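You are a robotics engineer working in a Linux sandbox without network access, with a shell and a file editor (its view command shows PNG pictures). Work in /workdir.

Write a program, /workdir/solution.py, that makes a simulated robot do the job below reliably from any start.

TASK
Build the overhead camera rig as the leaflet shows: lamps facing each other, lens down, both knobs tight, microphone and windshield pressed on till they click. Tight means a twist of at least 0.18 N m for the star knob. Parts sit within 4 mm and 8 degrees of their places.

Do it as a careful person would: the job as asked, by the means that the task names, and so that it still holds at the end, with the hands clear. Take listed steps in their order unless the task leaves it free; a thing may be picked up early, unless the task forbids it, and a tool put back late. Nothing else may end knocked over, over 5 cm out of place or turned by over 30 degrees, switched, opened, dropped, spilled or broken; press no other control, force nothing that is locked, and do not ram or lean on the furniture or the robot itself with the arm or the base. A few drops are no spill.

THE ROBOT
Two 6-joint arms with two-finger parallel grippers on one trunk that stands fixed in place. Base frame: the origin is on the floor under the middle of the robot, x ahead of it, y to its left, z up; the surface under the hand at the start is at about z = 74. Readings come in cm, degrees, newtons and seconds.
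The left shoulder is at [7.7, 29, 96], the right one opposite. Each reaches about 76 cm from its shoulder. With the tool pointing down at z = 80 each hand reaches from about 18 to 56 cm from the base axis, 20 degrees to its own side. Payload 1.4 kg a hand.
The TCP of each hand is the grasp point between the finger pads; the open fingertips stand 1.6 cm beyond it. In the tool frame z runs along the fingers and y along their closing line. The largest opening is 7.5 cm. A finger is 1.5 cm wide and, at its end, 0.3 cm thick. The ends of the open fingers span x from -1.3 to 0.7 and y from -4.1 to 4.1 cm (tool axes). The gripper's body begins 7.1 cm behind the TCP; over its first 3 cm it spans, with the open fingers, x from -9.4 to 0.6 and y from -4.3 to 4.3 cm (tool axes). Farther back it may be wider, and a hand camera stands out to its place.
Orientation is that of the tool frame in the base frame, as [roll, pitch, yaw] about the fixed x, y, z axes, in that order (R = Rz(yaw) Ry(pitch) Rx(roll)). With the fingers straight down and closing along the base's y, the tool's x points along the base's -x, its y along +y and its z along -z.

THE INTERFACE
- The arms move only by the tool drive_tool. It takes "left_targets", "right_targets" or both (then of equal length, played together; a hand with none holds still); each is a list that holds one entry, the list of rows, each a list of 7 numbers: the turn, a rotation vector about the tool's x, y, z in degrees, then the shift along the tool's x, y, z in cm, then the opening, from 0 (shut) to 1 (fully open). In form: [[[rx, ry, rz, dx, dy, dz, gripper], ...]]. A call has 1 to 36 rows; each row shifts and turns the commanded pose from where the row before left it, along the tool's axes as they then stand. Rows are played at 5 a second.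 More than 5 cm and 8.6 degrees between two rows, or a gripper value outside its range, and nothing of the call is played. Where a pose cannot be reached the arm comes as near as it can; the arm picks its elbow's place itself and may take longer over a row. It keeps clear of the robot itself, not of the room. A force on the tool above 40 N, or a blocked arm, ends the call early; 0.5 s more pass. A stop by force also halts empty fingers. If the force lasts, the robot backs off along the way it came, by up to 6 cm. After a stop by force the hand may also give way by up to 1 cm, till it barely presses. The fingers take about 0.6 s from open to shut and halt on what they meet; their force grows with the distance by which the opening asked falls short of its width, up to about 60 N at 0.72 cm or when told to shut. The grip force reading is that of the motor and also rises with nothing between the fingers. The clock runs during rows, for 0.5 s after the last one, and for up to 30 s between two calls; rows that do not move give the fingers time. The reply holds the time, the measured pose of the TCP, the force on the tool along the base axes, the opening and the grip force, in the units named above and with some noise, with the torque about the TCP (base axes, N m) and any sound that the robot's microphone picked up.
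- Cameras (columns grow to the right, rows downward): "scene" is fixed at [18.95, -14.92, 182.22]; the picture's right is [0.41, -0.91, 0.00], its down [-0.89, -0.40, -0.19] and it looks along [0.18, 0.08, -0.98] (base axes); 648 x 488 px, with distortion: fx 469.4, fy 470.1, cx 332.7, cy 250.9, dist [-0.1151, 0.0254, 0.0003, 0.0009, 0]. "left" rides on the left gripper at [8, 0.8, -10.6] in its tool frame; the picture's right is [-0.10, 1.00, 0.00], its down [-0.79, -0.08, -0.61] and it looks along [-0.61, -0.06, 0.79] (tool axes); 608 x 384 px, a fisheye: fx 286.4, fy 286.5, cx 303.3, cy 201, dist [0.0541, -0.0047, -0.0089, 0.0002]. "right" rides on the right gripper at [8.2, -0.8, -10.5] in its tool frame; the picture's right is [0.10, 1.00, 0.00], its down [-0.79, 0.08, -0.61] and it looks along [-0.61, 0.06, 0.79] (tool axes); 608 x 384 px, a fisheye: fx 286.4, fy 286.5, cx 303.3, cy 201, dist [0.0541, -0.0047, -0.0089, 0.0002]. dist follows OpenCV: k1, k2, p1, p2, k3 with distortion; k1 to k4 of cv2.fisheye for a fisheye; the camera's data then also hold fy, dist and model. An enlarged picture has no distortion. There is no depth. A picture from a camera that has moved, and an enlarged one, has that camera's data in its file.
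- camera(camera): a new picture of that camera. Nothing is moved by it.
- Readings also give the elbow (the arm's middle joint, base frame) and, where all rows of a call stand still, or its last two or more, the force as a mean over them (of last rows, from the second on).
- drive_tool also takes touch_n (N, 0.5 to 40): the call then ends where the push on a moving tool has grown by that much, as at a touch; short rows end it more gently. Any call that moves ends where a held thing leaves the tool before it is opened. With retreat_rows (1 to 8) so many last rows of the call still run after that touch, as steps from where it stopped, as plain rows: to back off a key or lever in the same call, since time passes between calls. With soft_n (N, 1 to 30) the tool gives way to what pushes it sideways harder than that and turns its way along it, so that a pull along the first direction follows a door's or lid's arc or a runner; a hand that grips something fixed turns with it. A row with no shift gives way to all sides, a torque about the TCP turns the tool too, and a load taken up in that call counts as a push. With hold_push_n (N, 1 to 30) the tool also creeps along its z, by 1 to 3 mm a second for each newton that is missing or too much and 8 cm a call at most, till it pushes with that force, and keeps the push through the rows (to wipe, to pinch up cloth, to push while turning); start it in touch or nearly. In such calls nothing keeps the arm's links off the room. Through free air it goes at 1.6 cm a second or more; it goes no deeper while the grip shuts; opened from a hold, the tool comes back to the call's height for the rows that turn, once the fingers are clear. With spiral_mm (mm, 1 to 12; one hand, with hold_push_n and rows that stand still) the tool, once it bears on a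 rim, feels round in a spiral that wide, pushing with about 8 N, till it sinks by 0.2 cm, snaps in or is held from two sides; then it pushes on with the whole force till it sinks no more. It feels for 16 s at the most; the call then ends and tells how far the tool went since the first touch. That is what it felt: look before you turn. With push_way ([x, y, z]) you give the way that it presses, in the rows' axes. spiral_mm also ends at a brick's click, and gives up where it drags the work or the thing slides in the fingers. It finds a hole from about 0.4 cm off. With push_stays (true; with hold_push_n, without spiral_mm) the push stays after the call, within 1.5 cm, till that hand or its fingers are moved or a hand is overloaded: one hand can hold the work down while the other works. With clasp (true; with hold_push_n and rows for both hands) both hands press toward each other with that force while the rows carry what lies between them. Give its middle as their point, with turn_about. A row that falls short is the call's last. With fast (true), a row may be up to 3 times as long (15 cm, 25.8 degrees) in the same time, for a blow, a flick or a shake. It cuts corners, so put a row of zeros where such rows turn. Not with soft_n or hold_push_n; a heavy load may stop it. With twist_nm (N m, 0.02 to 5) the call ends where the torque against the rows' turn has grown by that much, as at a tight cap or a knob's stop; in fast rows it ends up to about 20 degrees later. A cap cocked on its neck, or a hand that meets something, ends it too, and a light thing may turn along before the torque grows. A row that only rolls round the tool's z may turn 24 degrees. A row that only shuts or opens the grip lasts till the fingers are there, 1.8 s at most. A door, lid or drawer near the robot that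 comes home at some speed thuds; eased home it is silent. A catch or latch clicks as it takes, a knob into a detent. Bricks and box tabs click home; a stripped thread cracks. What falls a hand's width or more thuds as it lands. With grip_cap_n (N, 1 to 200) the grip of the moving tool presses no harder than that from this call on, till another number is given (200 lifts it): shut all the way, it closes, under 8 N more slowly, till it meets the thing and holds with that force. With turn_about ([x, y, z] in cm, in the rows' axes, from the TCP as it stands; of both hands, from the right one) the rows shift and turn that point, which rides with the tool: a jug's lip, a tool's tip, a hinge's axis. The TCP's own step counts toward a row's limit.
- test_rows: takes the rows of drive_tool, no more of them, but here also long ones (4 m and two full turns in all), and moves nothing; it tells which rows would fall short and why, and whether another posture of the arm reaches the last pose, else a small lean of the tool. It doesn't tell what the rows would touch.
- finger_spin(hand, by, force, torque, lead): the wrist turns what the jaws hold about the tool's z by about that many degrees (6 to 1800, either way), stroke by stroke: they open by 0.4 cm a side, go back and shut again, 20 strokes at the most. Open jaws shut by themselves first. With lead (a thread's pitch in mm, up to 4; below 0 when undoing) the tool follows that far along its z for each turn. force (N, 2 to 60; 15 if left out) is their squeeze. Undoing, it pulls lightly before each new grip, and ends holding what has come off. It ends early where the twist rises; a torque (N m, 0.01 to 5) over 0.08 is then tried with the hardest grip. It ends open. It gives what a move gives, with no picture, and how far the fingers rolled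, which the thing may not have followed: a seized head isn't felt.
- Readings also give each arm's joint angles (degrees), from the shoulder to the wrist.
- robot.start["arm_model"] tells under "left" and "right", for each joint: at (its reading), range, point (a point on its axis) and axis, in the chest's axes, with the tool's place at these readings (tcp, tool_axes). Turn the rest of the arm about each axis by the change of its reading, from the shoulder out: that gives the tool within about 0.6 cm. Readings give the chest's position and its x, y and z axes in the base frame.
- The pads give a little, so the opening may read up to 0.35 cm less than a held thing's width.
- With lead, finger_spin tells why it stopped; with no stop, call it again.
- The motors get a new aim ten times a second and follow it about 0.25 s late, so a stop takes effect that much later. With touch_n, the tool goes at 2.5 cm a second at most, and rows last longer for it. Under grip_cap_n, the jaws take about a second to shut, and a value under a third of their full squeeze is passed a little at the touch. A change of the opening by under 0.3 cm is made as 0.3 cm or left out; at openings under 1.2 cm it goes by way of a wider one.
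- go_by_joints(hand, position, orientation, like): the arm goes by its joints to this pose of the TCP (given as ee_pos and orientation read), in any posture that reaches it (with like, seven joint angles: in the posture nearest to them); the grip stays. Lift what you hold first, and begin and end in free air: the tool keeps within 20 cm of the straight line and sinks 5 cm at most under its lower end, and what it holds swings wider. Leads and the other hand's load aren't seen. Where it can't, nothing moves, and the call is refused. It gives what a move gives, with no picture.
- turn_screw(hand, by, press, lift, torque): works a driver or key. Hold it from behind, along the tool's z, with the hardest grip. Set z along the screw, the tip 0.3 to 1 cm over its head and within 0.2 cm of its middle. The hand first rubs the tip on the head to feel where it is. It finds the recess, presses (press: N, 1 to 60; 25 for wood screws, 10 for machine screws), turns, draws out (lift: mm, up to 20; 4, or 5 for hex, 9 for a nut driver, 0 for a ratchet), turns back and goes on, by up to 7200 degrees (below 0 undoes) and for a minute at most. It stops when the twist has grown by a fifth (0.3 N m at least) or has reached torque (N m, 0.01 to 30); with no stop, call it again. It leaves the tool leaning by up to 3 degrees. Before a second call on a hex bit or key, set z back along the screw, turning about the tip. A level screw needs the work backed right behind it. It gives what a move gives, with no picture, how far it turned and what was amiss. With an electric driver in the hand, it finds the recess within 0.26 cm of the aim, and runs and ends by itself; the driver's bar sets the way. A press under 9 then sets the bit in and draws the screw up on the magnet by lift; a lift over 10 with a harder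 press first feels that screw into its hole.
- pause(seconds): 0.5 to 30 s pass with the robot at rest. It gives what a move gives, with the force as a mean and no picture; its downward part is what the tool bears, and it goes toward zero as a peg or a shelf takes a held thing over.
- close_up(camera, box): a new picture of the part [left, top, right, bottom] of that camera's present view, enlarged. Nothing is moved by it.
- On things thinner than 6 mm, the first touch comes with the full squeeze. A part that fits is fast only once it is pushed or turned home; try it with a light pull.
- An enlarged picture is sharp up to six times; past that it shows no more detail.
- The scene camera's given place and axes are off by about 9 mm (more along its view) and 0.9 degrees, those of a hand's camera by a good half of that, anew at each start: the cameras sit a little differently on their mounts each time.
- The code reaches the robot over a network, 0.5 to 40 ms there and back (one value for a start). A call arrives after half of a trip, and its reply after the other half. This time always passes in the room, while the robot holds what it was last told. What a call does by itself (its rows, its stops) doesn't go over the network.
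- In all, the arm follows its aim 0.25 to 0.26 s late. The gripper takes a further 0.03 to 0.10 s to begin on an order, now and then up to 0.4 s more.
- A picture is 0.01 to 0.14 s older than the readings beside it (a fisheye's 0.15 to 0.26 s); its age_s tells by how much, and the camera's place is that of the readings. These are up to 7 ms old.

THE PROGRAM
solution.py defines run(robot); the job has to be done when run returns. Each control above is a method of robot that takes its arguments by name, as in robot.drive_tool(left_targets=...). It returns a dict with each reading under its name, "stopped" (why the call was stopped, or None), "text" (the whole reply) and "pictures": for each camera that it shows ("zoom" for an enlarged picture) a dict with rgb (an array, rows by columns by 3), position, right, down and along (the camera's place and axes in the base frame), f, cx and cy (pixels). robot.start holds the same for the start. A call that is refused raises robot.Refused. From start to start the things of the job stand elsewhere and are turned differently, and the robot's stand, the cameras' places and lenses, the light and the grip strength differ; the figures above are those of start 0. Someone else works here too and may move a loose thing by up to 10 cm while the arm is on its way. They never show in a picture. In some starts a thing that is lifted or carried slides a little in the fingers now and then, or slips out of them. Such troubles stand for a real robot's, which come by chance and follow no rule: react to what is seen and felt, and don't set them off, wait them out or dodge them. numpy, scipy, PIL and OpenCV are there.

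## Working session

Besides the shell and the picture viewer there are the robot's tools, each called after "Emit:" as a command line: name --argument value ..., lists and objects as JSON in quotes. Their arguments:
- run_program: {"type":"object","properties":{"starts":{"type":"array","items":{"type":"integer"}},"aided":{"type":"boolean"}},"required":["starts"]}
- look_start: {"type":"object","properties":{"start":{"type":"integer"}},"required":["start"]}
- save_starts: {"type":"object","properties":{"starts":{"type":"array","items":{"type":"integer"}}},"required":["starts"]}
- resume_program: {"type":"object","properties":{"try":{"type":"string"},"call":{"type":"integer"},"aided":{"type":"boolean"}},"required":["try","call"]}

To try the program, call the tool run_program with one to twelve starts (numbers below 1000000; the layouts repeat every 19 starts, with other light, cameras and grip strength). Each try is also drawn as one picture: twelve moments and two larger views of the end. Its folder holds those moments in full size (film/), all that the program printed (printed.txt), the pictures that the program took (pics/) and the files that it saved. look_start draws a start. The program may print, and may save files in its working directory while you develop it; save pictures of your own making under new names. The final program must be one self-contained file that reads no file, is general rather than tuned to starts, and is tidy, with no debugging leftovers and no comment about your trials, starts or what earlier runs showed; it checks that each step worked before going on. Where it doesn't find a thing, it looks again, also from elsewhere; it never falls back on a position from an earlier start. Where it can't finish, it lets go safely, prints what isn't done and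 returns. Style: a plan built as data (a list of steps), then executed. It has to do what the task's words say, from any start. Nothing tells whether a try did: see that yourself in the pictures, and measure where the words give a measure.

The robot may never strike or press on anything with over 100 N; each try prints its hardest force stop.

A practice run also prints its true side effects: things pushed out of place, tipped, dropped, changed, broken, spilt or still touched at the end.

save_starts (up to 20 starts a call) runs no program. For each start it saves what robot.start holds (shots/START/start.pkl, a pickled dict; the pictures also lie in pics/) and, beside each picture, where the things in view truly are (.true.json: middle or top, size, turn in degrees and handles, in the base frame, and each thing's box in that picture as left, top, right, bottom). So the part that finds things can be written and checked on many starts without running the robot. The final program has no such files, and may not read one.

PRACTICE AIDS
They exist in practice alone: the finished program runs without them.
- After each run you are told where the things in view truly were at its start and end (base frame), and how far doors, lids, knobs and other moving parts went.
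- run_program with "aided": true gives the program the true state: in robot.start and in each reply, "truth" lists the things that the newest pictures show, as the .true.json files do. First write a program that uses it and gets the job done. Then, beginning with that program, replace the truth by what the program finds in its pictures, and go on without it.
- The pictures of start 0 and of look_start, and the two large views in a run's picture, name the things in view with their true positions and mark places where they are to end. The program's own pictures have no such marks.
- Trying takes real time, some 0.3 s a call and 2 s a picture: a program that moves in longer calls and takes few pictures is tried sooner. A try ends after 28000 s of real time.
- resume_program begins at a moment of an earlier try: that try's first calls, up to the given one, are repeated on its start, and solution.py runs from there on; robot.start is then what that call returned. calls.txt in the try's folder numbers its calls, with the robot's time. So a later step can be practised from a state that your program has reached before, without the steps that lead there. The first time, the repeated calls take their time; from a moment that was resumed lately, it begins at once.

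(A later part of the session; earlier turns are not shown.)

```bash
cd /workdir; cat dev/src/j_plan.py dev/src/z_debug.py dev/replay.py dev/build.py
```

```text
# ---------------------------------------------------------------------------------- the plan

@dataclass(eq=False)
class Step:
    name: str
    kind: Kind
    on: tuple           # the part that takes it, or the two that it spans
    place: np.ndarray   # its pose there
    guides: tuple = ()  # further parts that it is lined up with


PLAN = [
    Step('microphone', MICROPHONE, ('base',), at(6.75, -7, 1.65)),
    Step('windshield', WINDSHIELD, ('microphone',), at(z=3.8)),
    Step('right lamp', LAMP, ('base',), at(-5.5, -12, 1.65)),
    Step('left lamp', LAMP, ('base',), at(-5.5, 12, 1.65) @ rz(180)),
    Step('blue filter', BLUE_FILTER, ('right lamp',), at(0, .82, 4.1)),
    Step('orange filter', ORANGE_FILTER, ('left lamp',), at(0, .82, 4.1)),
    Step('right post', POST, ('base',), at(1.94, -13, 1.65)),
    Step('left post', POST, ('base',), at(1.94, 13, 1.65)),
    Step('cross bar', BAR, ('right post', 'left post'), at(z=15)),
    Step('right knob', KNOB, ('right post',), at(z=16), ('cross bar',)),
    Step('left knob', KNOB, ('left post',), at(z=16), ('cross bar',)),
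    Step('cradle', CRADLE, ('cross bar',), at()),
    Step('camera', CAMERA, ('cradle',), at(z=.4)),
]


ATTEMPTS = 8


class Builder(Fitter):
    """Carries out the plan."""

    def __init__(self, robot):
        super().__init__(robot)
        self.begun, self.built = {}, {}

    def undone(self, steps):
        return [step for step in steps if step.name not in self.built]

    def part_for(self, step):
        """The loose part that the step has begun on, else the rightmost of its kind: that side comes first."""
        loose = [thing for thing in self.all_of(step.kind) if thing not in self.built.values()]
        if self.begun.get(step) in loose:
            return self.begun[step]
        return min(loose, key=lambda thing: (thing in self.begun.values(), thing.world[1, 3]), default=None)

    def seat_for(self, step):
        places = [Frame(step.place, self.built.get(name, self.rig)) for name in step.on]
        return Span(*places) if len(places) == 2 else places[0]

    def nearest_seat(self, step, T):
        """The step's seat, turned whichever way suits a part at the pose T."""
        place = self.seat_for(step)
        return Frame(inv(place.world) @ nearest_pose(seat_poses(step.kind, place.world), T), place)

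    def carrier_for(self, step):
        return self.built.get(step.on[0], self.rig) if len(step.on) == 1 else self.rig

    def guides_for(self, step):
        return [self.built.get(name, self.rig) for name in step.on + step.guides]

    @contextmanager
    def foresee(self, step):
        """Makes the scene, for a while, what it will be when a step is due."""
        things, built = self.scene.things, self.built
        self.built = dict(built)
        for earlier in self.undone(PLAN[:PLAN.index(step)]):
            part = self.part_for(earlier)
            self.built[earlier.name] = Thing(earlier.kind, self.seat_for(earlier).world)
            self.scene.things = [thing for thing in self.scene.things if thing is not part] + [self.built[earlier.name]]
        try:
            yield
        finally:
            self.scene.things, self.built = things, built

    def shut_in(self, step):
        """The later steps, each with its part, whose parts would be hard to get at once this step is done."""
        def pick_cost(thing, when):
            with self.foresee(when):
                costs = (min(rate_picks(self.scene, arm, thing, askew).cost.min() for arm in self.arms)
                         for askew in range(3))
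                return next(filter(np.isfinite, costs), np.inf)

        following = self.undone(PLAN[PLAN.index(step) + 1:])
        for later in following:
            with self.foresee(later):
                thing = self.part_for(later)
            if thing and pick_cost(thing, later) > (now := pick_cost(thing, step) + 4) < pick_cost(thing, following[0]):
                yield later, thing

    def take(self, thing, step, direct=True):
        """Picks up a step's part. Gives the arm if it can seat the part; else it is set down in a better place."""
        near = self.arms[int(thing.middle[1] < 0)]
        self.travel(self.scene.other(near), PARK)
        self.watch(near, thing.region)
        self.confirm(thing)
        with self.foresee(step):
            seat = self.seat_for(step).world
        leg = plan_carry(self.scene, thing, seat, lambda: self.foresee(step), direct)
        if leg.arm is None:
            if direct:
                self.doubt(thing)
            raise Mishap(f'the {step.name} is out of reach')
        note('   leg', leg.arm.name, leg.cost, 'width', leg.width, 'lean', angle_between(leg.pick[:3, 2], -UP), angle_between(leg.hold[:3, 2], -UP), 'hold', leg.hold[:3, 3], 'via', None if leg.stopover is None else leg.stopover[:3, 3])  #dbg
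        height = LIFT + {in_seat: thing.kind.depth, in_slot: 1}.get(thing.stance, 0)
        self.grasp(thing, leg)
        self.begun[step] = thing
        if thing.entered:
            return leg.arm
        self.lift(leg.arm, height)
        if leg.stopover is None:
            return leg.arm
        self.set_down(leg.arm, leg.stopover)
        return None

    def look_in_seat(self, step, thing):
        """Looks whether a part that was lost over its seat has fallen in."""
        seat = self.nearest_seat(step, thing.world)
        if length((thing.world - seat.world)[:2, 3]) < 3:
            thing.T, thing.stance = seat.world, in_seat
            thing.attach(self.carrier_for(step))
            self.scene.things.append(thing)
            self.inspect(thing, seat, self.guides_for(step))

    def review(self, step):
        """Whether the part of a finished step is still in its seat. If it isn't, the step is to be done again."""
        thing = self.built.pop(step.name)
        thing.stance = in_seat
        if step.kind.clicks or self.inspect(thing, self.nearest_seat(step, thing.world), self.guides_for(step)):
            thing.stance, self.built[step.name] = in_place, thing
        return step.name in self.built

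    def fetch(self, step):
        """Gets the step's part into a hand that can seat it."""
        if step in self.begun and self.begun[step] not in self.scene.things:
            self.look_in_seat(step, self.begun[step])
        for _ in range(4):
            if self.stale or self.part_for(step) is None:
                self.survey()
            thing = self.part_for(step)
            if thing is None:
                raise Mishap(f'the {step.name} is not found')
            if arm := next((arm for arm in self.arms if arm.held is thing), None) or self.take(thing, step):
                return arm
        raise Mishap(f'no hold is found for the {step.name}')

    def install(self, step):
        """Puts a step's part in its seat. After a fresh start, it first makes sure of the parts that are to take it."""
        if self.stale and not any(arm.held for arm in self.arms):
            if not all(self.review(earlier) for earlier in PLAN if earlier.name in step.on):
                return
        arm, kind = self.fetch(step), step.kind
        thing, place, guides = arm.held, self.seat_for(step).world, self.guides_for(step)
        if not thing.entered:
            chosen = self.best_pose(arm, seat_poses(kind, place), seat_ways(kind, place), short=kind.depth / 2)
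            self.reach(arm, raised(kind.depth + 2.5)(chosen) @ inv(thing.T))
        seat = self.nearest_seat(step, thing.world)
        self.watch_seat(arm, seat)
        self.sight_seat(arm, seat, guides, anew=True)
        checkpoint(self, arm, seat, guides)  #dbg
        if not thing.entered:
            self.enter(arm, seat, guides)
        if kind is KNOB:
            self.screw(arm, seat, self.carrier_for(step))
        else:
            clicked = self.push_home(arm, seat, guides)
            self.let_go(arm, self.carrier_for(step), in_seat)
            if not (clicked or self.inspect(thing, seat, guides)):
                raise Mishap(f'the {step.name} does not sit right')
        thing.stance, self.built[step.name] = in_place, thing

    def recover(self, afresh, urgent):
        """Gets the hands into free air after a mishap. To begin afresh, it also empties them and has all looked over.

        A part that can't stand by itself is left to fall over only if that is urgent."""
        self.stale |= afresh
        for arm in self.arms:
            self.relax(arm)
            if arm.held and arm.opening == 0:
                self.shut(arm, arm.held.kind.squeeze)
            if arm.held and arm.gap < .1:
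                self.lose(arm.held)
            if arm.held and (arm.held.entered or arm.opening > 0):
                self.let_go(arm, self.rig, in_seat)
            if not arm.held and arm.opening == 0:
                self.open_to(arm, arm.gap + 2)
            if self.scene.clearance(arm, arm.q, arm.gap, load=arm.held) < .5:
                self.slide(arm, raised(2)(arm.tool.T) if arm.held else backed(2.5)(arm.tool.T))
            self.make_room(arm)
            if arm.held and afresh:
                self.put_aside(arm, anyhow=urgent or arm.held.kind not in BLOCK_OF)

    def persist(self, name, action, *arguments, attempts=ATTEMPTS):
        """Tries an action till it works, and tells whether it did."""
        self.scene.shunned = []
        for attempt in range(attempts):
            try:
                action(*arguments)
                return True
            except (Mishap, self.robot.Refused) as mishap:
                print(f'{name}: {mishap}')
                note('MISHAP', mishap); checkpoint(self)  #dbg
            self.scene.shunned += [self.last_goal] * (attempt > 0)
            with suppress(Mishap, self.robot.Refused):
                self.recover(afresh=attempt % 2 == 1 or attempt == attempts - 1, urgent=attempt > 2)
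        return False

    def build(self):
        if not self.rig and not self.persist('survey', self.survey):
            return
        for _ in range(len(PLAN) + 4):
            step = next(iter(self.undone(PLAN)), None)
            if step is None:
                return
            note('==', step.name); checkpoint(self)  #dbg
            for later, thing in self.shut_in(step):
                note('   shut in', later.name)  #dbg
                self.persist(later.name, self.take, thing, later, False, attempts=1)
            if not self.persist(step.name, self.install, step):
                return

    def finish(self):
        """Leaves the hands empty and clear of everything."""
        for arm in self.arms:
            with suppress(Mishap, self.robot.Refused):
                if arm.held:
                    self.put_aside(arm, anyhow=True)
            with suppress(Mishap, self.robot.Refused):
                if arm.held:
                    self.let_go(arm, None, on_table)
                self.travel(arm, PARK)


def draw(view, things, others=(), g=.7, k=1):
    im = (255 * (view.rgb / 255.) ** g).astype(np.uint8)
    im = cv2.resize(im, None, fx=k, fy=k, interpolation=cv2.INTER_CUBIC)
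    for thing in things:
        e = view.edges(thing, [*things, *others], 4 / k)
        if not e: continue
        e.match(.05)
        for p, o, w in zip(e.pixels, e.misses(), e.weight):
            cv2.circle(im, tuple(((p + .5) * k * 16 - 8).astype(int)), 14, (0, 60, 255) if abs(o) < 2.2 * e.noise and w > .2 else (255, 0, 0), -1, cv2.LINE_AA, 4)
    return im


import gzip, pickle, os, time, io
np.set_printoptions(precision=2, suppress=True, linewidth=190)
DEBUG = dict(level=3, n=0, calls=0, time=0)


def note(*a, level=1):
    if level <= DEBUG['level']:
        with open('log.txt', 'a') if DEBUG.get('file', True) else nullcontext() as f:
            print(f"[{DEBUG['calls']} {DEBUG['time']:.0f}s]", *[round(float(x), 2) if isinstance(x, (float, np.floating)) else x for x in a], file=f)


def _globals():
    G = globals(); ids = {}
    for k, v in G.items():
        if isinstance(v, (type, Kind)) and getattr(v, '__module__', None) == __name__: ids[id(v)] = k
        if isinstance(v, Kind): ids[id(v.shape)] = k + '.shape'
        if getattr(v, '__globals__', None) is G: ids[id(v)] = k
    for i, step in enumerate(PLAN): ids[id(step)] = f'PLAN[{i}]'
    return ids


def dump(obj, path):
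    ids = _globals()
    class P(pickle.Pickler):
        def persistent_id(self, o):
            return 'ROBOT' if isinstance(o, Counter) else ids.get(id(o))
    with gzip.open(path, 'wb', 1) as f: P(f).dump(obj)


def restore(path, robot=None):
    class U(pickle.Unpickler):
        def persistent_load(self, k): return robot if k == 'ROBOT' else eval(k, globals())
    return U((gzip.open if open(path, 'rb').read(2) == b'\x1f\x8b' else open)(path, 'rb')).load()


def _view_state(self):
    d = dict(self.__dict__); d['rgb'] = d['rgb'].astype(np.uint8); del d['features']
    if 'classes' in d: d['classes'] = np.packbits(d['classes'] > 0, axis=-1)
    return d
def _view_set(self, d):
    self.__dict__.update(d); self.features = cv2.GaussianBlur(np.float32(self.rgb), (0, 0), .8) @ MIX.T
    if 'classes' in d: self.classes = np.unpackbits(self.classes, axis=-1)[..., :len(CLASSES) + 1] * np.uint8(255)
View.__getstate__, View.__setstate__ = _view_state, _view_set


Kind.__repr__ = lambda self: self.name


def keep(name, obj):
    dump(obj, f"{name}_{DEBUG['calls']}.pkl")


def snap(tag, views, things, others=()):
    ims = [draw(v, things, others) for v in views]
    ims = [cv2.resize(im, None, fx=384 / im.shape[0], fy=384 / im.shape[0], interpolation=cv2.INTER_AREA) for im in ims]
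    h = max(i.shape[0] for i in ims)
    cv2.imwrite(f"s{DEBUG['calls']:04d}_{tag.replace(' ', '_')}.jpg", np.hstack([np.pad(i, [(0, h - i.shape[0]), (0, 0), (0, 0)]) for i in ims])[..., ::-1])


class Counter:
    """Counts the calls made to the robot."""
    def __init__(self, robot): self.robot, self.start, self.Refused = robot, robot.start, robot.Refused
    def __getattr__(self, name):
        def call(**kw):
            r = getattr(self.robot, name)(**kw)
            DEBUG['calls'] += 1; DEBUG['time'] = r.get('time_s', DEBUG['time'])
            if 'truth' in r: DEBUG['truth'] = r['truth']
            extra = [l for l in r['text'].split('\n') if not l.startswith(('left_', 'right_', 'chest', 'time_s', 'truth', 'left joints allow', 'right joints allow', 'stops so far'))] if name not in ('camera', 'close_up') else []
            if extra: note('   >>', ' | '.join(extra)[:400])
            return r
        return call


def resumed(robot):
    if robot.start.get('time_s', 9) > 1:
        b, first, DEBUG['calls'], rest = restore(open('/workdir/dev/resume.txt').read().strip(), robot)
        for t in b.scene.things: t.shape = t.kind.shape
        b.__dict__.setdefault('foreign', np.False_)
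        if os.path.exists('/workdir/dev/trial.py'):
            exec(open('/workdir/dev/trial.py').read(), globals())
            trial(b, *rest)
        return b


def checkpoint(builder, *rest):
    dump((builder, DEBUG.get('step'), DEBUG['calls'], rest), f"cp_{DEBUG['calls']}.pkl")
    note('   checkpoint', level=3)


_init = Builder.__init__
Builder.__init__ = lambda self, robot: None if robot.start.get('time_s', 9) > 1 else _init(self, robot)
def replay(run):
    import glob
    st,L=pickle.load(open(glob.glob(f'/workdir/runs/{run}/log.pkl')[0],'rb'))
    d=Driver(type('R',(),dict(start=st)))
    return d,L
def boot(s):
    d,L=replay(f'*_start{s}'); A={a.name:a for a in d.arms}; V=[]; S=[]
    for n,tag,r,p in L:
        for a in d.arms: a.read(r)
        a=A[n]; v=View(p,a)
        if a.mount_sighting is None or tag=='fingers':
            f=fit([v],[a.fingers],[],{a.camera:spread(a.camera,(.4,.3,.7),.4,a.camera.world)},(1.6,1,.6,.3,.1) if tag=='wide' else (.2,.1,.05))
            a.mount_sighting=a.camera.T,np.linalg.inv(f.information[a.camera]+1e-3*np.eye(6))+np.diag([.03]*3+[.1]*3)**2
        if tag=='wide':
            v.freeze(); v.classes=classify(v,d.arms); T=spot_rig(v); V.append(v)
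            if T is not None:
                rig=Thing(BASE,T); f=fit([v],[rig],[],{v.camera:spread(v.camera,2,3)},(.2,.1))
                S.append((v,T,np.linalg.inv(f.information[v.camera]+1e-3*np.eye(6))))
    rig=[t for t in true_things(s%19) if t.kind is BASE][0]
    for v,T,c in S: v.arm.sightings.append((v.q,rig.T@inv(T)@v.camera.T,c))
    for a in d.arms: a.learn()
    for v in V:
        a=v.arm; v.camera.T=a.camera_pose(v.q,a.errors); J=a.camera_jacobian(v.q)
        fit([v],[rig],[],{v.camera:J@a.doubt@J.T+np.diag(a.STRAY**2)},(.5,.2,.1))
    return d,V,rig
"""python dev/build.py [final] : writes solution.py from dev/src"""
import glob, re, sys
def source(final=False):
    s=''.join(open(f).read() for f in sorted(glob.glob('/workdir/dev/src/[a-y]_*.py')))
    if final:
        return ''.join(l for l in s.splitlines(True) if not l.rstrip().endswith('#dbg'))
    return s+''.join(open(f).read() for f in sorted(glob.glob('/workdir/dev/src/z_*.py')))
if __name__=='__main__':
    open('/workdir/solution.py','w').write(source('final' in sys.argv))
```

```bash
cd /workdir; cat dev/src/f_plan.py; cat dev/src/y_exp.py; cat dev/lib.py dev/stock.py dev/st dev/sn.py
```

```text
# ---------------------------------------------------------------------------------- planning

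PEDESTAL = Shape(black=[box((-10, 16.5), 96, (78, 86.3))] + twice([lathe((6.5, 86), (6.5, 101), sides=8)], 6, 30))
CELLS = np.arange(0, 100.0), np.arange(-85, 85.0), np.arange(0, 50.0) + TABLE
APPROACH = 4.5      # the hand comes in and leaves along its fingers from at least this far
SPARE = 1.8         # the fingers open this much wider than a part to take it
RELEASE = 1.0       # and this much to let it go
LIFT = 3.0          # a part is lifted straight up at least this far
HOVER = 0.8         # and lined up this far above its seat's mouth
STOPOVER_COST = 1.5
MARGIN = 2.5        # on its way an arm keeps this far from everything
SWEEP = np.array([.7, .7, .55, .45, .35, .2])   # about how far the hand sweeps per degree of each joint


def apart(balls, bulk):
    """Roughly, the least distance between each set of balls and an arm's bulk."""
    radii = balls[..., 3].reshape(-1, balls.shape[-2]).max(0, initial=0)
    balls = balls[..., (radii > 1.5) | (np.arange(len(radii)) % 5 == 0), :][..., None, :]
    return (length(balls[..., :3] - bulk[:, :3]) - balls[..., 3] - bulk[:, 3]).min((-1, -2))


class Scene:
    """All that the arms have to keep clear of."""

    def __init__(self, arms):
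        self.arms, self.things = arms, []
        self.shunned = []       # tool poses at which the present step has failed
        self.clutter = grid(*CELLS)[..., 2] - TABLE - 17
        self.free_table = np.zeros(self.clutter.shape[:2], bool)

    def furnish(self, height, bare):
        """Takes in the clutter's heights and the bare table, both given on the floor plan."""
        cells = np.moveaxis((grid(*CELLS[:2]) - [axis[0] for axis in FLOOR_PLAN]) / CELL, -1, 0)
        height = ndimage.map_coordinates(ndimage.maximum_filter(height, 2), cells, order=0, mode='nearest')
        self.clutter = ndimage.distance_transform_edt(CELLS[2] - TABLE >= height[..., None]) - .5
        self.free_table = ndimage.map_coordinates(bare, cells, order=0)

    def distance(self, points, ignore=(), within=5.0):
        """The distance from points to the nearest fixed or loose thing, where it is less than `within`."""
        cell = (points - [axis[0] for axis in CELLS]).T
        nearest = ndimage.map_coordinates(self.clutter, cell, order=1, mode='nearest')
        shapes = [(t.world, t.shape) for t in self.things if not any(t.rides_on(other) for other in ignore)]
        for T, shape in shapes + [(np.eye(4), PEDESTAL)]:
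            corners = apply(T, shape.bounds)
            low, high = corners.min(0), corners.max(0)
            near = True
            for axis in range(3):
                near = near & (np.abs(points[:, axis] - (low + high)[axis] / 2) < (high - low)[axis] / 2 + within)
            if near.any():
                nearest[near] = np.minimum(nearest[near], shape.distance(apply(inv(T), points[near])))
        return nearest

    def other(self, arm):
        return self.arms[self.arms[0] is arm]

    def clearance(self, arm, q, gap, ignore=(), load=None, other_arm=True):
        """The least distance between the arm and anything else, for each set of joint angles (3 cm at most)."""
        balls = arm.balls(q, gap, load)
        points, radii = balls[..., :3].reshape(-1, 3), balls[..., 3].ravel()
        nearest = np.minimum(self.distance(points, [*ignore, arm.tool], radii + 3), points[:, 2] - TABLE) - radii
        nearest = nearest.reshape(balls.shape[:-1]).min(-1)
        if load is not None:
            nearest = np.minimum(nearest, arm.room_for(load, q))
        return np.minimum(nearest, np.minimum(apart(balls, self.other(arm).bulk()) - 2.5, 3) if other_arm else 3)

    def rate(self, arm, T, gap, ways, ignore):
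        """The cost of working at each tool pose in T; infinite where it can't be done.

        `ways` lead from T to further poses that have to be free as well, and it costs more to work under something.
        The other arm will make room."""
        lean = angle_between(T[:, :3, 2], -UP)
        slant = np.abs(90 - angle_between(T[:, :3, 1], UP))
        cost = np.where((lean < 100) & (slant < 16), lean / 60 + slant / 6, np.inf)
        gap = np.minimum(np.broadcast_to(gap, cost.shape), FULL_GAP)
        room, clear = np.full(len(T), 90.0), np.full(len(T), 3.0)
        stations = [T] + [way(T) for way in ways]

        def room_at(poses):
            live, distance = np.flatnonzero(np.isfinite(cost)), np.zeros(len(T))
            for some in np.array_split(live, len(live) // 1500 + 1) if len(live) else ():
                distance[some] = self.clearance(arm, arm.solve(poses[some]), gap[some], ignore, other_arm=False)
            return distance

        for poses in stations:
            live = np.isfinite(cost)
            room[live] = np.minimum(room[live], arm.slack(arm.solve(poses[live])))
            cost[room < 2] = np.inf
        for poses in stations:
            clear = np.minimum(clear, room_at(poses))
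            cost[clear < .08] = np.inf
        for height in 6, 9:
            cost += 2.5 * (room_at(raised(height)(T)) < 0)
        live = np.isfinite(cost)
        cost[live] += 1.5 / reach_left(arm.solve(T[live]))
        for failed in self.shunned:
            cost += 6 * (length(delta(failed, T) / [15, 15, 15, 25, 25, 25]) < 1)
        return cost + 8 / np.maximum(room, 1) + .3 / np.maximum(clear, .01)


def backed(distance):
    return lambda T: T @ at(z=-distance)


def raised(height):
    return lambda T: at(z=height) @ T


def standoff(shape, holds, gap):
    """How far the open hand has to back off from each hold of a shape to be well clear of it."""
    distances = APPROACH + 1.5 * np.arange(5)
    balls = finger_balls(np.minimum(gap, FULL_GAP))
    clear = [(shape.distance(apply(backed(d)(holds), balls[..., :3])) - balls[..., 3]).min(-1) > 1.2
             for d in distances[:-1]]
    return distances[np.argmax(clear + [np.ones_like(clear[0])], axis=0)]


def ways_out(shape, holds, gap, count):
    """The ways by which `count` tool poses, which repeat these holds of a shape, are reached and left."""
    distance = np.resize(standoff(shape, holds, gap), count)
    return [backed(distance / 2), backed(distance)]


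def swung(axis, angle):
    """Turns poses about the z axis of the frame `axis`."""
    return lambda T: axis @ rz(angle) @ inv(axis) @ T


@dataclass
class Options:
    """For each hold of a part: what it costs one arm at one place, and the tool's pose for it."""
    cost: np.ndarray
    tool: np.ndarray


def rate_holds(scene, arm, thing, poses, ways, spare, chosen=slice(None), extra=0.0):
    """Rates the (chosen) holds of a thing at the best of several like poses, which may cost extra."""
    G, width, _ = [a[chosen] for a in thing.kind.holds]
    T = combine(poses, G)
    ways = ways + ways_out(thing.shape, G, width + spare, len(T))
    cost = scene.rate(arm, T, np.tile(width, len(poses)) + spare, ways, [thing]).reshape(len(poses), -1)
    cost += np.reshape(extra, (-1, 1))
    return Options(cost.min(0), T.reshape(len(poses), -1, 4, 4)[cost.argmin(0), np.arange(len(G))])


def rate_picks(scene, arm, thing, askew=0, spare=SPARE):
    """Rates the holds of a thing where it lies. Each number `askew` adds other ways to be a little off them."""
    limits = (.2, .2, .4, 3, 3, 11 * spare) if thing.parent is None else (0, 0, .2, 5, 5, 5)
    offsets = np.random.default_rng(askew).uniform((-1, -1, 0, -1, -1, -1), 1, (20 if askew else 0, 6)) * limits
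    if thing.flat:
        offsets[:, 2:5] = 0
    offsets, middle = np.vstack([np.zeros(6), offsets]), pose(thing.middle)
    poses = combine(middle @ motion(offsets) @ inv(middle), thing.world @ thing.kind.symmetries)
    extra = np.repeat(length(offsets * (5, 5, 5, .3, .3, .25)), len(thing.kind.symmetries)) + 2 * (spare < SPARE)
    return rate_holds(scene, arm, thing, poses, [raised(LIFT)], spare, extra=extra)


def seat_poses(kind, seat):
    return seat @ (rz(np.arange(0, 360, 15)) if kind is KNOB else kind.symmetries)


def seat_ways(kind, seat):
    """Where else the hand has to get with a part at its seat: above it, and round with a knob."""
    return [raised(kind.depth + HOVER)] + [swung(seat, -a) for a in (30, 60) if kind is KNOB]


def rate_seats(scene, arm, thing, seat):
    return rate_holds(scene, arm, thing, seat_poses(thing.kind, seat), seat_ways(thing.kind, seat), RELEASE)


def free_spots(scene, thing, count=9):
    """Places on the table or on the rig's mat with room for a thing, spread over where the arms work well."""
    rig = next(t for t in scene.things if t.kind is BASE)
    spots = grid(np.arange(22, 56, 2), np.arange(-48, 49, 2), [TABLE]).reshape(-1, 3)
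    spots = np.vstack([spots, apply(rig.world, [-.6, 0, MAT])])
    size = thing.shape.radius
    ring = apply(rz(np.arange(0, 360, 30)), [size + 1.5, 0, 0])
    cells = np.round((spots[:, None] + ring)[..., :2] - [CELLS[0][0], CELLS[1][0]]).astype(int)
    on_table = scene.free_table[cells[..., 0], cells[..., 1]].all(1)
    room = scene.distance(spots + .8 * UP, [thing], 12) - size
    room[-1] = scene.distance(spots[-1:] + 2 * UP, [thing, rig], 12)[0] - size if size < 4.5 else 0
    from_arm = np.hypot(spots[:, 0] - 6, np.abs(spots[:, 1]) - 30)
    merit = np.where(on_table & (room > 2), np.minimum(room, 7) - np.abs(from_arm - 35) / 4, -np.inf)
    chosen = []
    while len(chosen) < count and np.isfinite(merit.max()):
        chosen.append(spots[merit.argmax()])
        merit[length(spots - chosen[-1]) < 9] = -np.inf
    return chosen


def stopovers(scene, thing, rests=None):
    """Poses in which a thing can be set down to be taken anew; unless told otherwise, upright or as it usually lies."""
    kind = thing.kind
    if rests is None:
        rests = [R for R in kind.rests if R is kind.rests[0] or R[2, 2] > .99]
    return [pose(spot) @ rz(yaw) @ thing.shape.resting(R) for spot in free_spots(scene, thing)
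            for R in rests for yaw in np.arange(0, kind.period(R), 30)]


def shortlist(cost, count=24):
    """The indices of a spread of the cheaper finite costs."""
    order = np.argsort(cost)[:np.isfinite(cost).sum()]
    return order[np.unique((np.linspace(0, 1, count) ** 2 * (len(order) - 1)).astype(int))] if len(order) else order


def from_above(holds, poses):
    """Which holds have the fingers level and above the table in any of a thing's poses."""
    heights = np.einsum('pi,hij->phj', np.unique(poses[:, 2].round(3), axis=0), holds)
    tips = heights[..., :3] @ FINGERTIP.T + heights[..., 3:]
    return ((heights[..., 2] < .2) & (np.abs(heights[..., 1]) < .3) & (tips.min(-1) > TABLE)).any(0)


def cheapest_at(scene, thing, poses, costs, spare):
    """For each pose of a thing: the least of the given costs per arm and hold plus the cost of using it there."""
    best, turns = (np.full(len(poses), np.inf), [None] * len(poses)), thing.kind.few_symmetries
    for arm, cost in costs.items():
        chosen = shortlist(np.where(from_above(thing.kind.holds[0], combine(poses, turns)), cost, np.inf))
        if not len(chosen):
            continue
        G, width, _ = [a[chosen] for a in thing.kind.holds]
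        T = combine(combine(poses, turns), G)
        ways = [raised(LIFT), ways_out(thing.shape, G, width + spare, len(T))[1]]
        total = scene.rate(arm, T, np.resize(width, len(T)) + spare, ways, [thing])
        total = total.reshape(len(poses), len(turns), -1).min(1) + cost[chosen]
        for i in np.flatnonzero(total.min(1) < best[0]):
            best[0][i], best[1][i] = total[i].min(), (arm, chosen[total[i].argmin()])
    return best


@dataclass
class Leg:
    """One carry: the arm, its hold of the part, where it takes it, and a stopover unless it ends in the seat."""
    cost: float
    arm: Arm = None
    hold: np.ndarray = None
    width: float = 0
    gap: float = 0
    pick: np.ndarray = None
    stopover: np.ndarray = None


def plan_carry(scene, thing, seat, by_then=nullcontext, direct=True):
    """The first leg of the best way to bring a thing to its seat. `by_then` gives the scene for the last leg.

    A thing that lies too far from upright for that is turned part of the way, and left to tip over."""
    def leg(cost, arm, i, stopover=None):
        return Leg(cost, arm, G[i], width[i], width[i] + spare, picks[arm].tool[i], stopover)

    def by_way_of(poses):
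        there, how = cheapest_at(scene, thing, poses, {arm: picks[arm].cost + hold_cost for arm in picks}, RELEASE)
        return [leg(cost + STOPOVER_COST, *way, T) for cost, way, T in zip(there, how, poses) if way]

    G, width, hold_cost = thing.kind.holds
    with by_then():
        seats = {arm: rate_seats(scene, arm, thing, seat).cost + hold_cost for arm in scene.arms}
    legs = [Leg(np.inf)]
    for askew, spare in enumerate(SPARE * np.array([1, 1, .5, 1, 1, .5, 1, 1, 2, 2.5, 2, 2.5])):
        picks = {arm: rate_picks(scene, arm, thing, askew, spare) for arm in scene.arms}
        for arm in scene.arms if direct else ():
            total = picks[arm].cost + seats[arm]
            legs.append(leg(total.min(), arm, total.argmin()))
        least = min(p.cost.min() for p in picks.values()) + min(c.min() for c in seats.values())
        if least + STOPOVER_COST + 2 < min(each.cost for each in legs):
            firsts = by_way_of(stopovers(scene, thing))
            with by_then():
                onward = cheapest_at(scene, thing, [first.stopover for first in firsts], seats, SPARE)[0]
            legs += [replace(first, cost=first.cost + cost) for first, cost in zip(firsts, onward)]
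            if not firsts and thing.world[2, 2] < .5:
                tilts = [a for a in (30, 55, 100, 110) if a < angle_between(thing.world[:3, 2], UP) - 30]
                rests = [turn(axis, way * a) for axis in (0, 1) for way in (1, -1) for a in tilts]
                tilted = by_way_of(stopovers(scene, thing, rests))
                legs += [replace(first, cost=first.cost + 12 - 12 * first.stopover[2, 2]) for first in tilted]
        best = min(legs, key=lambda each: each.cost)
        if best.cost < least + 12 + 5 * askew:
            break
    return best


def plan_path(scene, arm, goal):
    """Joint angles to pass through on the way to `goal`, and the distance that the arm keeps from things on it.

    Free ways are grown out of both ends till two can be joined. The longer that takes, the closer they may pass."""
    ends, random = np.array([arm.q, goal]), np.random.default_rng(0)
    room = scene.clearance(arm, ends, arm.gap, load=arm.held)

    def headway(starts, stops):
        """Which share of each straight way is free."""
        counts = (length((stops - starts) * SWEEP) / min(margin, 1.2)).astype(int) + 2
        shares, leg = np.concatenate([np.linspace(0, 1, n) for n in counts]), np.repeat(np.arange(len(counts)), counts)
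        q = stops[leg] - (stops - starts)[leg] * (1 - shares[:, None])
        needed = np.minimum((room - .15 + length((q[:, None] - ends) * SWEEP) / 6).min(1), margin)
        free = scene.clearance(arm, q, arm.gap, load=arm.held) >= needed
        return np.minimum.reduceat(np.where(free, 1, shares - 1 / (counts[leg] - 1)), counts.cumsum() - counts)

    def grown(ways):
        """Further ways that go on from the outermost ones: up and back along the fingers, later also at random."""
        tips = np.array([way[-1] for way in ways])
        rarity = (length((tips[:, None] - tips) * SWEEP) < 4).sum(1) ** -2.0
        chosen = random.choice(len(ways), 50, p=rarity / rarity.sum())
        plain = random.random(50) < 1 / (1 + generation)
        up, back = plain * random.random((2, 50)) ** 2
        jolts = motion(random.normal(size=(50, 6)) * [4, 4, 4, 10, 10, 10] * ~plain[:, None])
        tips = tips[chosen]
        aims = arm.solve(raised(20 * up)(backed(10 * back)(arm.correction @ arm.true_pose(tips) @ jolts)))
        steps = (aims - tips) * headway(tips, aims).clip(0)[:, None]
        usable = (arm.slack(tips + steps) > 3) & (length(steps * SWEEP) > .8)
        return [np.vstack([ways[i], tip]) for i, tip in compress(zip(chosen, tips + steps), usable)]

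    def shortened(route):
        if len(route) < 3:
            return list(route)
        return [route[0], *shortened(route[1 + np.flatnonzero(headway(route[0], route[1:]) == 1).max(initial=0):])]

    outward, inward = [ends[:1]], [ends[1:]]
    for generation, margin in enumerate([MARGIN] * 4 + [1.6] * 4 + [.9] * 8 if room[1] > -1 else []):
        pairs = np.unique(random.integers(0, [len(outward), len(inward)], (96, 2)), axis=0)
        routes = [(np.vstack([outward[i], inward[j][::-1]]), outward[i][-1], inward[j][-1]) for i, j in pairs]
        routes.sort(key=lambda route: length(np.diff(route[0], axis=0) * SWEEP).sum())
        for first in range(0, len(routes), 12):
            some, starts, stops = zip(*routes[first:first + 12])
            for route in compress(some, headway(np.array(starts), np.array(stops)) == 1):
                return shortened(route), margin
        outward, inward = outward + grown(outward), inward + grown(inward)
        if generation > 1: note('   ways', len(outward), len(inward), np.ptp(arm.true_pose(np.array([w[-1] for w in inward]))[:, :3, 3], axis=0), level=4)  #dbg
    raise Mishap('there is no free way for the arm')


def plan_lookout(scene, arm, points, elsewhere):
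    """Joint angles from which the arm's camera has a good view of some points, well away from the other arm."""
    other, spot = scene.other(arm), points.mean(0)
    q = np.random.default_rng(0).uniform([-35, -30, 50, -10, 50, -80], [70, 50, 135, 82, 130, 80], (30000, 6))
    q = np.vstack([arm.q, q])
    cameras = arm.camera_pose(q, arm.errors)
    off_centre = arm.lens.project(apply(inv(cameras), spot)) - arm.lens.centre + [0, 95]
    sight = cameras[:, :3, 3] - spot
    merit = 30 / np.maximum(length(sight), 22) - length((q - arm.q) * SWEEP) / 250
    for viewer in [other] * int(length(other.tool.T[:3, 3] - spot) < 20) + [arm] * elsewhere:
        merit *= .3 + length(np.cross(unit(sight), unit(viewer.camera.world[:3, 3] - spot)))
    fitting = np.flatnonzero((np.abs(off_centre) < [160, 45]).all(1) & (cameras[:, 2, 3] > TABLE + 16))
    balls = arm.balls(q[fitting], arm.gap)
    low = (balls[..., 2] - balls[..., 3]).min(1) < TABLE + 11
    fitting = fitting[~low & (apart(balls, other.bulk()) > 7) & (arm.slack(q[fitting]) > 5)]
    fitting = fitting[np.argsort(-merit[fitting])[:600]]
    fitting = fitting[scene.clearance(arm, q[fitting], arm.gap) > 2.9]
    if not len(fitting):
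        return None
    eyes = cameras[fitting, None, :3, 3]
    lines = points + np.linspace(.1, .95, 30)[:, None, None, None] * (eyes - points)
    blocked = (scene.distance(lines.reshape(-1, 3), [other.tool], 1) < 0).reshape(lines.shape[:-1]).any(0)
    blocked |= screened(eyes, points, np.vstack([other.balls(other.q, other.gap), other.screen()]))
    blocked |= ~arm.lens.shows(arm.lens.project(apply(inv(cameras[fitting]), points)), np.array([75, 10]))
    merit = merit[fitting] * (1.05 - blocked.mean(1)) ** 2
    note('   lookout', arm.name, len(fitting), merit.max(), 1 - blocked.mean(1)[merit.argmax()], length(sight[fitting[merit.argmax()]]), level=2)  #dbg
    return q[fitting[merit.argmax()]]


def run(robot):
    robot = Counter(robot)  #dbg
    builder = Builder(robot)
    builder = resumed(robot) or builder  #dbg
    builder.build()
    builder.finish()
    undone = [step.name for step in builder.undone(PLAN)]
    print('Not done: ' + ', '.join(undone) if undone else 'The rig is built.')
import sys, pickle, time, json
sys.path[:0]=['/workdir/dev','/workdir/tmp']
from build import source
open('/workdir/tmp/_sol.py','w').write(source())
exec(compile(source(),'/workdir/tmp/_sol.py','exec'))
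exec(open('/workdir/dev/mont.py').read())
from truth import truth
np.set_printoptions(precision=2,suppress=True,linewidth=190)
def start(s): return pickle.load(open(f'/workdir/shots/{s}/start.pkl','rb'))
KINDS={'square post':POST,'video lamp':LAMP,'orange filter':ORANGE_FILTER,'blue filter':BLUE_FILTER,'cross bar':BAR,'camera cradle':CRADLE,'little camera':CAMERA,'star knob':KNOB,'microphone':MICROPHONE,'windshield':WINDSHIELD,'rig base':BASE,'filter block':FILTER_BLOCK,'post block':POST_BLOCK}
BASES={5:(41.5,4),11:(51.5,-6),16:(46.5,-6)}
def true_thing(t):
    k=KINDS[t['name']]; c=t['centre']; y=t['yaw']
    if k is MICROPHONE and t['tilt']>45: T=at(c[0],c[1],TABLE)@rz(y+177)@k.rests[0]
    elif k is WINDSHIELD and t['tilt']>45: T=at(c[0],c[1],TABLE)@rz(y)@k.rests[0]
    else: T=at(c[0],c[1],t['foot_top_z'][0])@rz(y+{LAMP:180,BASE:90}.get(k,0))
    return Thing(k,T)
def true_things(s):
    th=[true_thing(t) for t in truth(s) if t['name'] in KINDS]
    if not any(t.kind is BASE for t in th): th.append(Thing(BASE,at(*BASES[s%19],TABLE)))
    if not any(t.kind is POST_BLOCK for t in th):
        P=[t.T for t in th if t.kind is POST]; T=P[0].copy(); T[:3,3]=(P[0][:3,3]+P[1][:3,3])/2-[0,0,.6]; th.append(Thing(POST_BLOCK,T))
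    if not any(t.kind is FILTER_BLOCK for t in th):
        P=[t.T for t in th if t.kind in(BLUE_FILTER,ORANGE_FILTER)]; T=P[0].copy(); T[:3,3]=(P[0][:3,3]+P[1][:3,3])/2-[0,0,.6]; th.append(Thing(FILTER_BLOCK,T))
    return th
exec(open('/workdir/dev/shapefit.py').read())
def start_view(s,n):
    C={**pickle.load(open('/workdir/tmp/camsa.pkl','rb')),**pickle.load(open('/workdir/tmp/camsb.pkl','rb'))}
    st=start(s); a=Arm(n,st); a.camera.T=C[s,n][2]; v=View(st['pictures'][n],a).freeze(); v.camera.T=C[s,n][0]; v.good=C[s,n][1]
    return v
DEBUG['file']=False
import glob
def got(run,name,i=-1): return restore(sorted(glob.glob(f'/workdir/runs/{run}/{name}_*.pkl'),key=lambda p:int(p.split('_')[-1][:-4]))[i])
exec(open('/workdir/dev/lib.py').read())
DEBUG['level']=0
def load(run):
    views=got(run,'survey',0)
    b=Builder.__new__(Builder); b.arms=[views[0].arm, views[-1].arm]; b.scene=Scene(b.arms); b.built={}; b.letdowns=[]
    cp=got(run,'cp',0)[0]; b.rig=Thing(BASE,cp.rig.T); b.scene.things.append(b.rig)
    s=int(run.split('start')[1]); true=true_things(s%19)
    off=b.rig.T@inv(next(t for t in true if t.kind is BASE).T)
    for t in true: t.T=off@t.T
    return b,views,true
def judge(b,true):
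    bad=[]
    for t in true:
        if t.kind is BASE: continue
        d=[length(f.middle-t.middle) for f in b.all_of(t.kind)]
        if not d or min(d)>1: bad.append((t.kind.name,t.middle[:2].round(0).tolist(),[f.middle[:2].round(0).tolist() for f in b.all_of(t.kind)]))
    return bad
RUNS=sorted(p.split('/')[3] for p in glob.glob('/workdir/runs/02[567]_*/log.txt'))+['014_start22','014_start26','014_start43']
def reclass(views):
    for v in views:
        seen=v.classes[...,-1]>0
        globals()['hidden']=lambda view,arms: ~seen
        v.classes=classify(v,[])
#!/bin/bash
# dev/st RUN FROMCALL TOCALL [exclude]
awk -v a=$2 -v b=$3 '{n=substr($1,2)+0} n>=a&&n<=b' /workdir/runs/$1/log.txt | grep -v -E "score|trials|settle|lash|locate|checkpoint${4:+|$4}" | sed -E 's/^\[([0-9]+) [0-9]+s\] */\1 /; s/ +/ /g; s/\[ /[/g; s/ \]/]/g; s/([ \[-])0\./\1./g' | cut -c1-${W:-170}
"""python dev/sn.py RUN n1 n2 ... [-w width] : stacks the snapshots into tmp/sn.png"""
import sys, glob, cv2, numpy as np
a=sys.argv[1:]; run=a.pop(0); W=1400; cols=1
if '-c' in a: i=a.index('-c'); cols=int(a[i+1]); del a[i:i+2]
if '-w' in a: i=a.index('-w'); W=int(a[i+1]); del a[i:i+2]
ims=[]
for n in a:
    r=run
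    if ':' in n: r,n=n.split(':')
    for f in glob.glob(f'/workdir/runs/{r}/s{int(n):04d}_*.jpg'):
        im=cv2.imread(f); w=W//cols; k=min(1.4,w/im.shape[1]); im=cv2.resize(im,None,fx=k,fy=k,interpolation=cv2.INTER_AREA)[:,:w]
        cv2.putText(im,n,(3,14),0,.5,(0,255,255),1); ims.append(im)
w=max(i.shape[1] for i in ims)
rows=[ims[i:i+cols] for i in range(0,len(ims),cols)]
out=[]
for r in rows:
    h=max(i.shape[0] for i in r)
    row=np.hstack([np.pad(i,[(0,h-i.shape[0]),(0,w-i.shape[1]),(0,0)]) for i in r]); out.append(np.pad(row,[(0,0),(0,w*cols-row.shape[1]),(0,0)]))
cv2.imwrite('/workdir/tmp/sn.png',np.vstack(out))
```

```bash
cd /workdir; python dev/build.py; wc -l solution.py; df -h . | tail -1
```

```text
2589 solution.py
/dev/vda        252G   15G   68G  18% /
```

Emit:
run_program --starts '[1014,1016,1017]'

```text
start 1014: the program ran to its end; ended at 535 s after 404 calls; force stops 0; side effects: none; picture: runs/041_start1014/film.png
truly, at the start (base frame, cm): square post middle [51.3, 17.9, 83.0], turned -99.0 degrees; video lamp middle [39.0, 20.7, 78.0], turned -152.0 degrees; orange filter middle [50.0, -38.9, 77.5], turned -90.0 degrees; square post middle [50.3, 11.4, 83.0], turned -99.0 degrees; video lamp middle [59.1, -14.4, 78.0], turned -99.0 degrees; blue filter middle [49.9, -32.3, 77.5], turned -90.0 degrees; cross bar middle [25.5, -9.8, 74.5], turned -100.0 degrees; camera cradle middle [25.1, -34.8, 75.2], turned 122.0 degrees; little camera middle [27.7, 29.0, 75.9], turned -168.0 degrees; star knob middle [50.2, 26.4, 75.0], turned -58.0 degrees; star knob middle [59.8, 3.6, 75.0], turned -135.0 degrees; microphone middle [33.9, -34.0, 75.1], turned -167.0 degrees; windshield middle [35.7, -43.3,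 75.5], turned 105.0 degrees; rig base middle [41.5, -11.0, 76.7], turned -90.0 degrees; filter block middle [50.1, -35.6, 75.1], turned -90.0 degrees; post block middle [50.8, 14.6, 75.4], turned -99.0 degrees
truly, at the end (base frame, cm): square post middle [51.3, 17.9, 83.0], turned -99.0 degrees; video lamp middle [39.0, 20.7, 78.0], turned -152.0 degrees; orange filter middle [50.0, -38.9, 77.5], turned -90.0 degrees; square post middle [50.3, 11.4, 83.0], turned -99.0 degrees; video lamp middle [59.1, -14.4, 78.0], turned -99.0 degrees; blue filter middle [49.9, -32.3, 77.5], turned -90.0 degrees; cross bar middle [25.5, -9.8, 74.5], turned -100.0 degrees; camera cradle middle [25.1, -34.8, 75.2], turned 122.0 degrees; little camera middle [27.7, 29.0, 75.9], turned -168.0 degrees; star knob middle [50.2, 26.4, 75.0], turned -58.0 degrees; star knob middle [59.8, 3.6, 75.0], turned -135.0 degrees; microphone middle [40.4, -11.2, 76.7], turned -160.0 degrees; windshield middle [35.7, -43.3, 75.5], turned 105.0 degrees; white candle middle [48.0, 45.8, 78.7], turned -90.0 degrees; red candle middle [48.0, 49.4, 78.7], turned -90.0 degrees; filter block middle [50.1, -35.6, 75.1], turned -90.0 degrees
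microphone: the arm was stopped: stopped in row 5 (right hand): the held thing left the tool; the commanded pose is now the measured one
microphone: the microphone is no longer where it was
microphone: the microphone is no longer where it was
microphone: the microphone is no longer where it was
microphone: the microphone is no longer where it was
microphone: the microphone is no longer where it was
microphone: the microphone is no longer where it was
microphone: the microphone is no longer where it was
Not done: microphone, windshield, right lamp, left lamp, blue filter, orange filter, right post, left post, cross bar, right knob, left knob, cradle, camera

start 1016: the program ran to its end; ended at 528 s after 425 calls; force stops 0; side effects: none; picture: runs/041_start1016/film.png
truly, at the start (base frame, cm): square post middle [45.4, 33.5, 83.0], turned -97.0 degrees; video lamp middle [37.1, 42.4, 78.0], turned 86.0 degrees; orange filter middle [39.7, -28.7, 77.5], turned -124.0 degrees; square post middle [44.5, 26.9, 83.0], turned -97.0 degrees; video lamp middle [61.6, 0.1, 78.0], turned -11.0 degrees; blue filter middle [43.3, -23.2, 77.5], turned -124.0 degrees; cross bar middle [30.1, 15.7, 74.5], turned -89.0 degrees; camera cradle middle [30.6, -40.4, 75.2], turned -142.0 degrees; little camera middle [53.6, 29.1, 75.9], turned 81.0 degrees; star knob middle [62.2, 10.6, 75.0], turned 121.0 degrees; star knob middle [31.3, 35.1, 75.0], turned 8.0 degrees; microphone middle [30.8, -24.8, 75.1], turned 142.0 degrees; windshield middle [61.9, -8.8, 75.5], turned 176.0 degrees; post block middle [45.0, 30.2, 75.4], turned -97.0 degrees; filter block middle [41.6, -26.0, 75.1], turned -124.0 degrees; rig base middle [46.5, -1.0, 76.7], turned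 -90.0 degrees
truly, at the end (base frame, cm): square post middle [45.4, 33.5, 83.0], turned -97.0 degrees; video lamp middle [37.1, 42.4, 78.0], turned 86.0 degrees; orange filter middle [39.7, -28.7, 77.5], turned -124.0 degrees; square post middle [44.5, 26.9, 83.0], turned -97.0 degrees; video lamp middle [61.6, 0.1, 78.0], turned -11.0 degrees; blue filter middle [43.3, -23.2, 77.5], turned -124.0 degrees; cross bar middle [30.1, 15.7, 74.5], turned -89.0 degrees; camera cradle middle [30.6, -40.4, 75.2], turned -142.0 degrees; little camera middle [53.6, 29.1, 75.9], turned 81.0 degrees; star knob middle [62.2, 10.6, 75.0], turned 121.0 degrees; star knob middle [31.3, 35.1, 75.0], turned 8.0 degrees; microphone middle [53.1, -8.0, 78.6], turned -118.0 degrees; windshield middle [61.9, -8.8, 75.5], turned 176.0 degrees; filter block middle [41.6, -26.0, 75.1], turned -124.0 degrees; post block middle [45.0, 30.2, 75.4], turned -97.0 degrees; white candle middle [53.0, 55.8, 78.7], turned -90.0 degrees
windshield: the windshield is no longer where it was
windshield: the windshield is no longer where it was
windshield: the windshield is no longer where it was
windshield: the windshield is no longer where it was
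windshield: the windshield is no longer where it was
windshield: the windshield is no longer where it was
windshield: the windshield is no longer where it was
windshield: the windshield is no longer where it was
Not done: windshield, right lamp, left lamp, blue filter, orange filter, right post, left post, cross bar, right knob, left knob, cradle, camera

start 1017: the program ran to its end; ended at 1705 s after 1220 calls; force stops 0; side effects: none; picture: runs/041_start1017/film.png
truly, at the start (base frame, cm): square post middle [52.2, 23.6, 83.0], turned -102.0 degrees; video lamp middle [34.8, 33.6, 78.0], turned -102.0 degrees; orange filter middle [53.3, -40.6, 77.5], turned -84.0 degrees; square post middle [50.9, 17.1, 83.0], turned -102.0 degrees; video lamp middle [41.1, -38.0, 78.0], turned -169.0 degrees; blue filter middle [52.6, -34.0, 77.5], turned -84.0 degrees; cross bar middle [29.1, -20.9, 74.5], turned -90.0 degrees; camera cradle middle [41.4, -47.9, 75.2], turned -163.0 degrees; little camera middle [29.9, 21.6, 75.9], turned 156.0 degrees; star knob middle [31.9, 2.4, 75.0], turned 177.0 degrees; star knob middle [38.4, 13.4, 75.0], turned -111.0 degrees; microphone middle [62.0, -42.4, 75.1], turned 160.0 degrees; windshield middle [34.3, -39.8, 75.5], turned 173.0 degrees; rig base middle [46.5, -11.0, 76.7], turned -90.0 degrees; filter block middle [53.1, -37.3, 75.1], turned -84.0 degrees; post block middle [51.6, 20.3, 75.4], turned -102.0 degrees
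truly, at the end (base frame, cm): square post middle [48.3, 2.0, 84.0], turned -91.0 degrees; video lamp middle [40.9, 1.0, 79.6], turned 0.0 degrees; orange filter middle [40.9, 0.2, 82.6], turned 0.0 degrees; square post middle [48.3, -24.0, 84.0], turned -92.0 degrees; video lamp middle [40.9, -23.0, 79.6], turned -180.0 degrees; blue filter middle [40.9, -22.2, 82.6], turned 2.0 degrees; cross bar middle [48.3, -11.0, 91.1], turned 90.0 degrees; camera cradle middle [48.4, -11.0, 91.8], turned 89.0 degrees; little camera middle [48.4, -11.1, 92.9], turned -92.0 degrees; star knob middle [48.3, -24.0, 92.6], turned 57.0 degrees; star knob middle [48.3, 2.0, 92.6], turned -147.0 degrees; microphone middle [53.1, -18.0, 78.6], turned 141.0 degrees; windshield middle [53.1, -18.0, 81.3], turned -72.0 degrees; white candle middle [53.0, 45.8, 78.7], turned -90.0 degrees; filter block middle [53.0, -37.3, 75.1], turned -84.0 degrees; red candle middle [53.0, 49.4, 78.7], turned -90.0 degrees
microphone: the arm was stopped: stopped in row 6 (right hand): the held thing left the tool; the commanded pose is now the measured one
camera: the arm was stopped: stopped in row 5 (right hand): the held thing left the tool; the commanded pose is now the measured one
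camera: the camera is no longer where it was
camera: the camera is no longer where it was
The rig is built.
```

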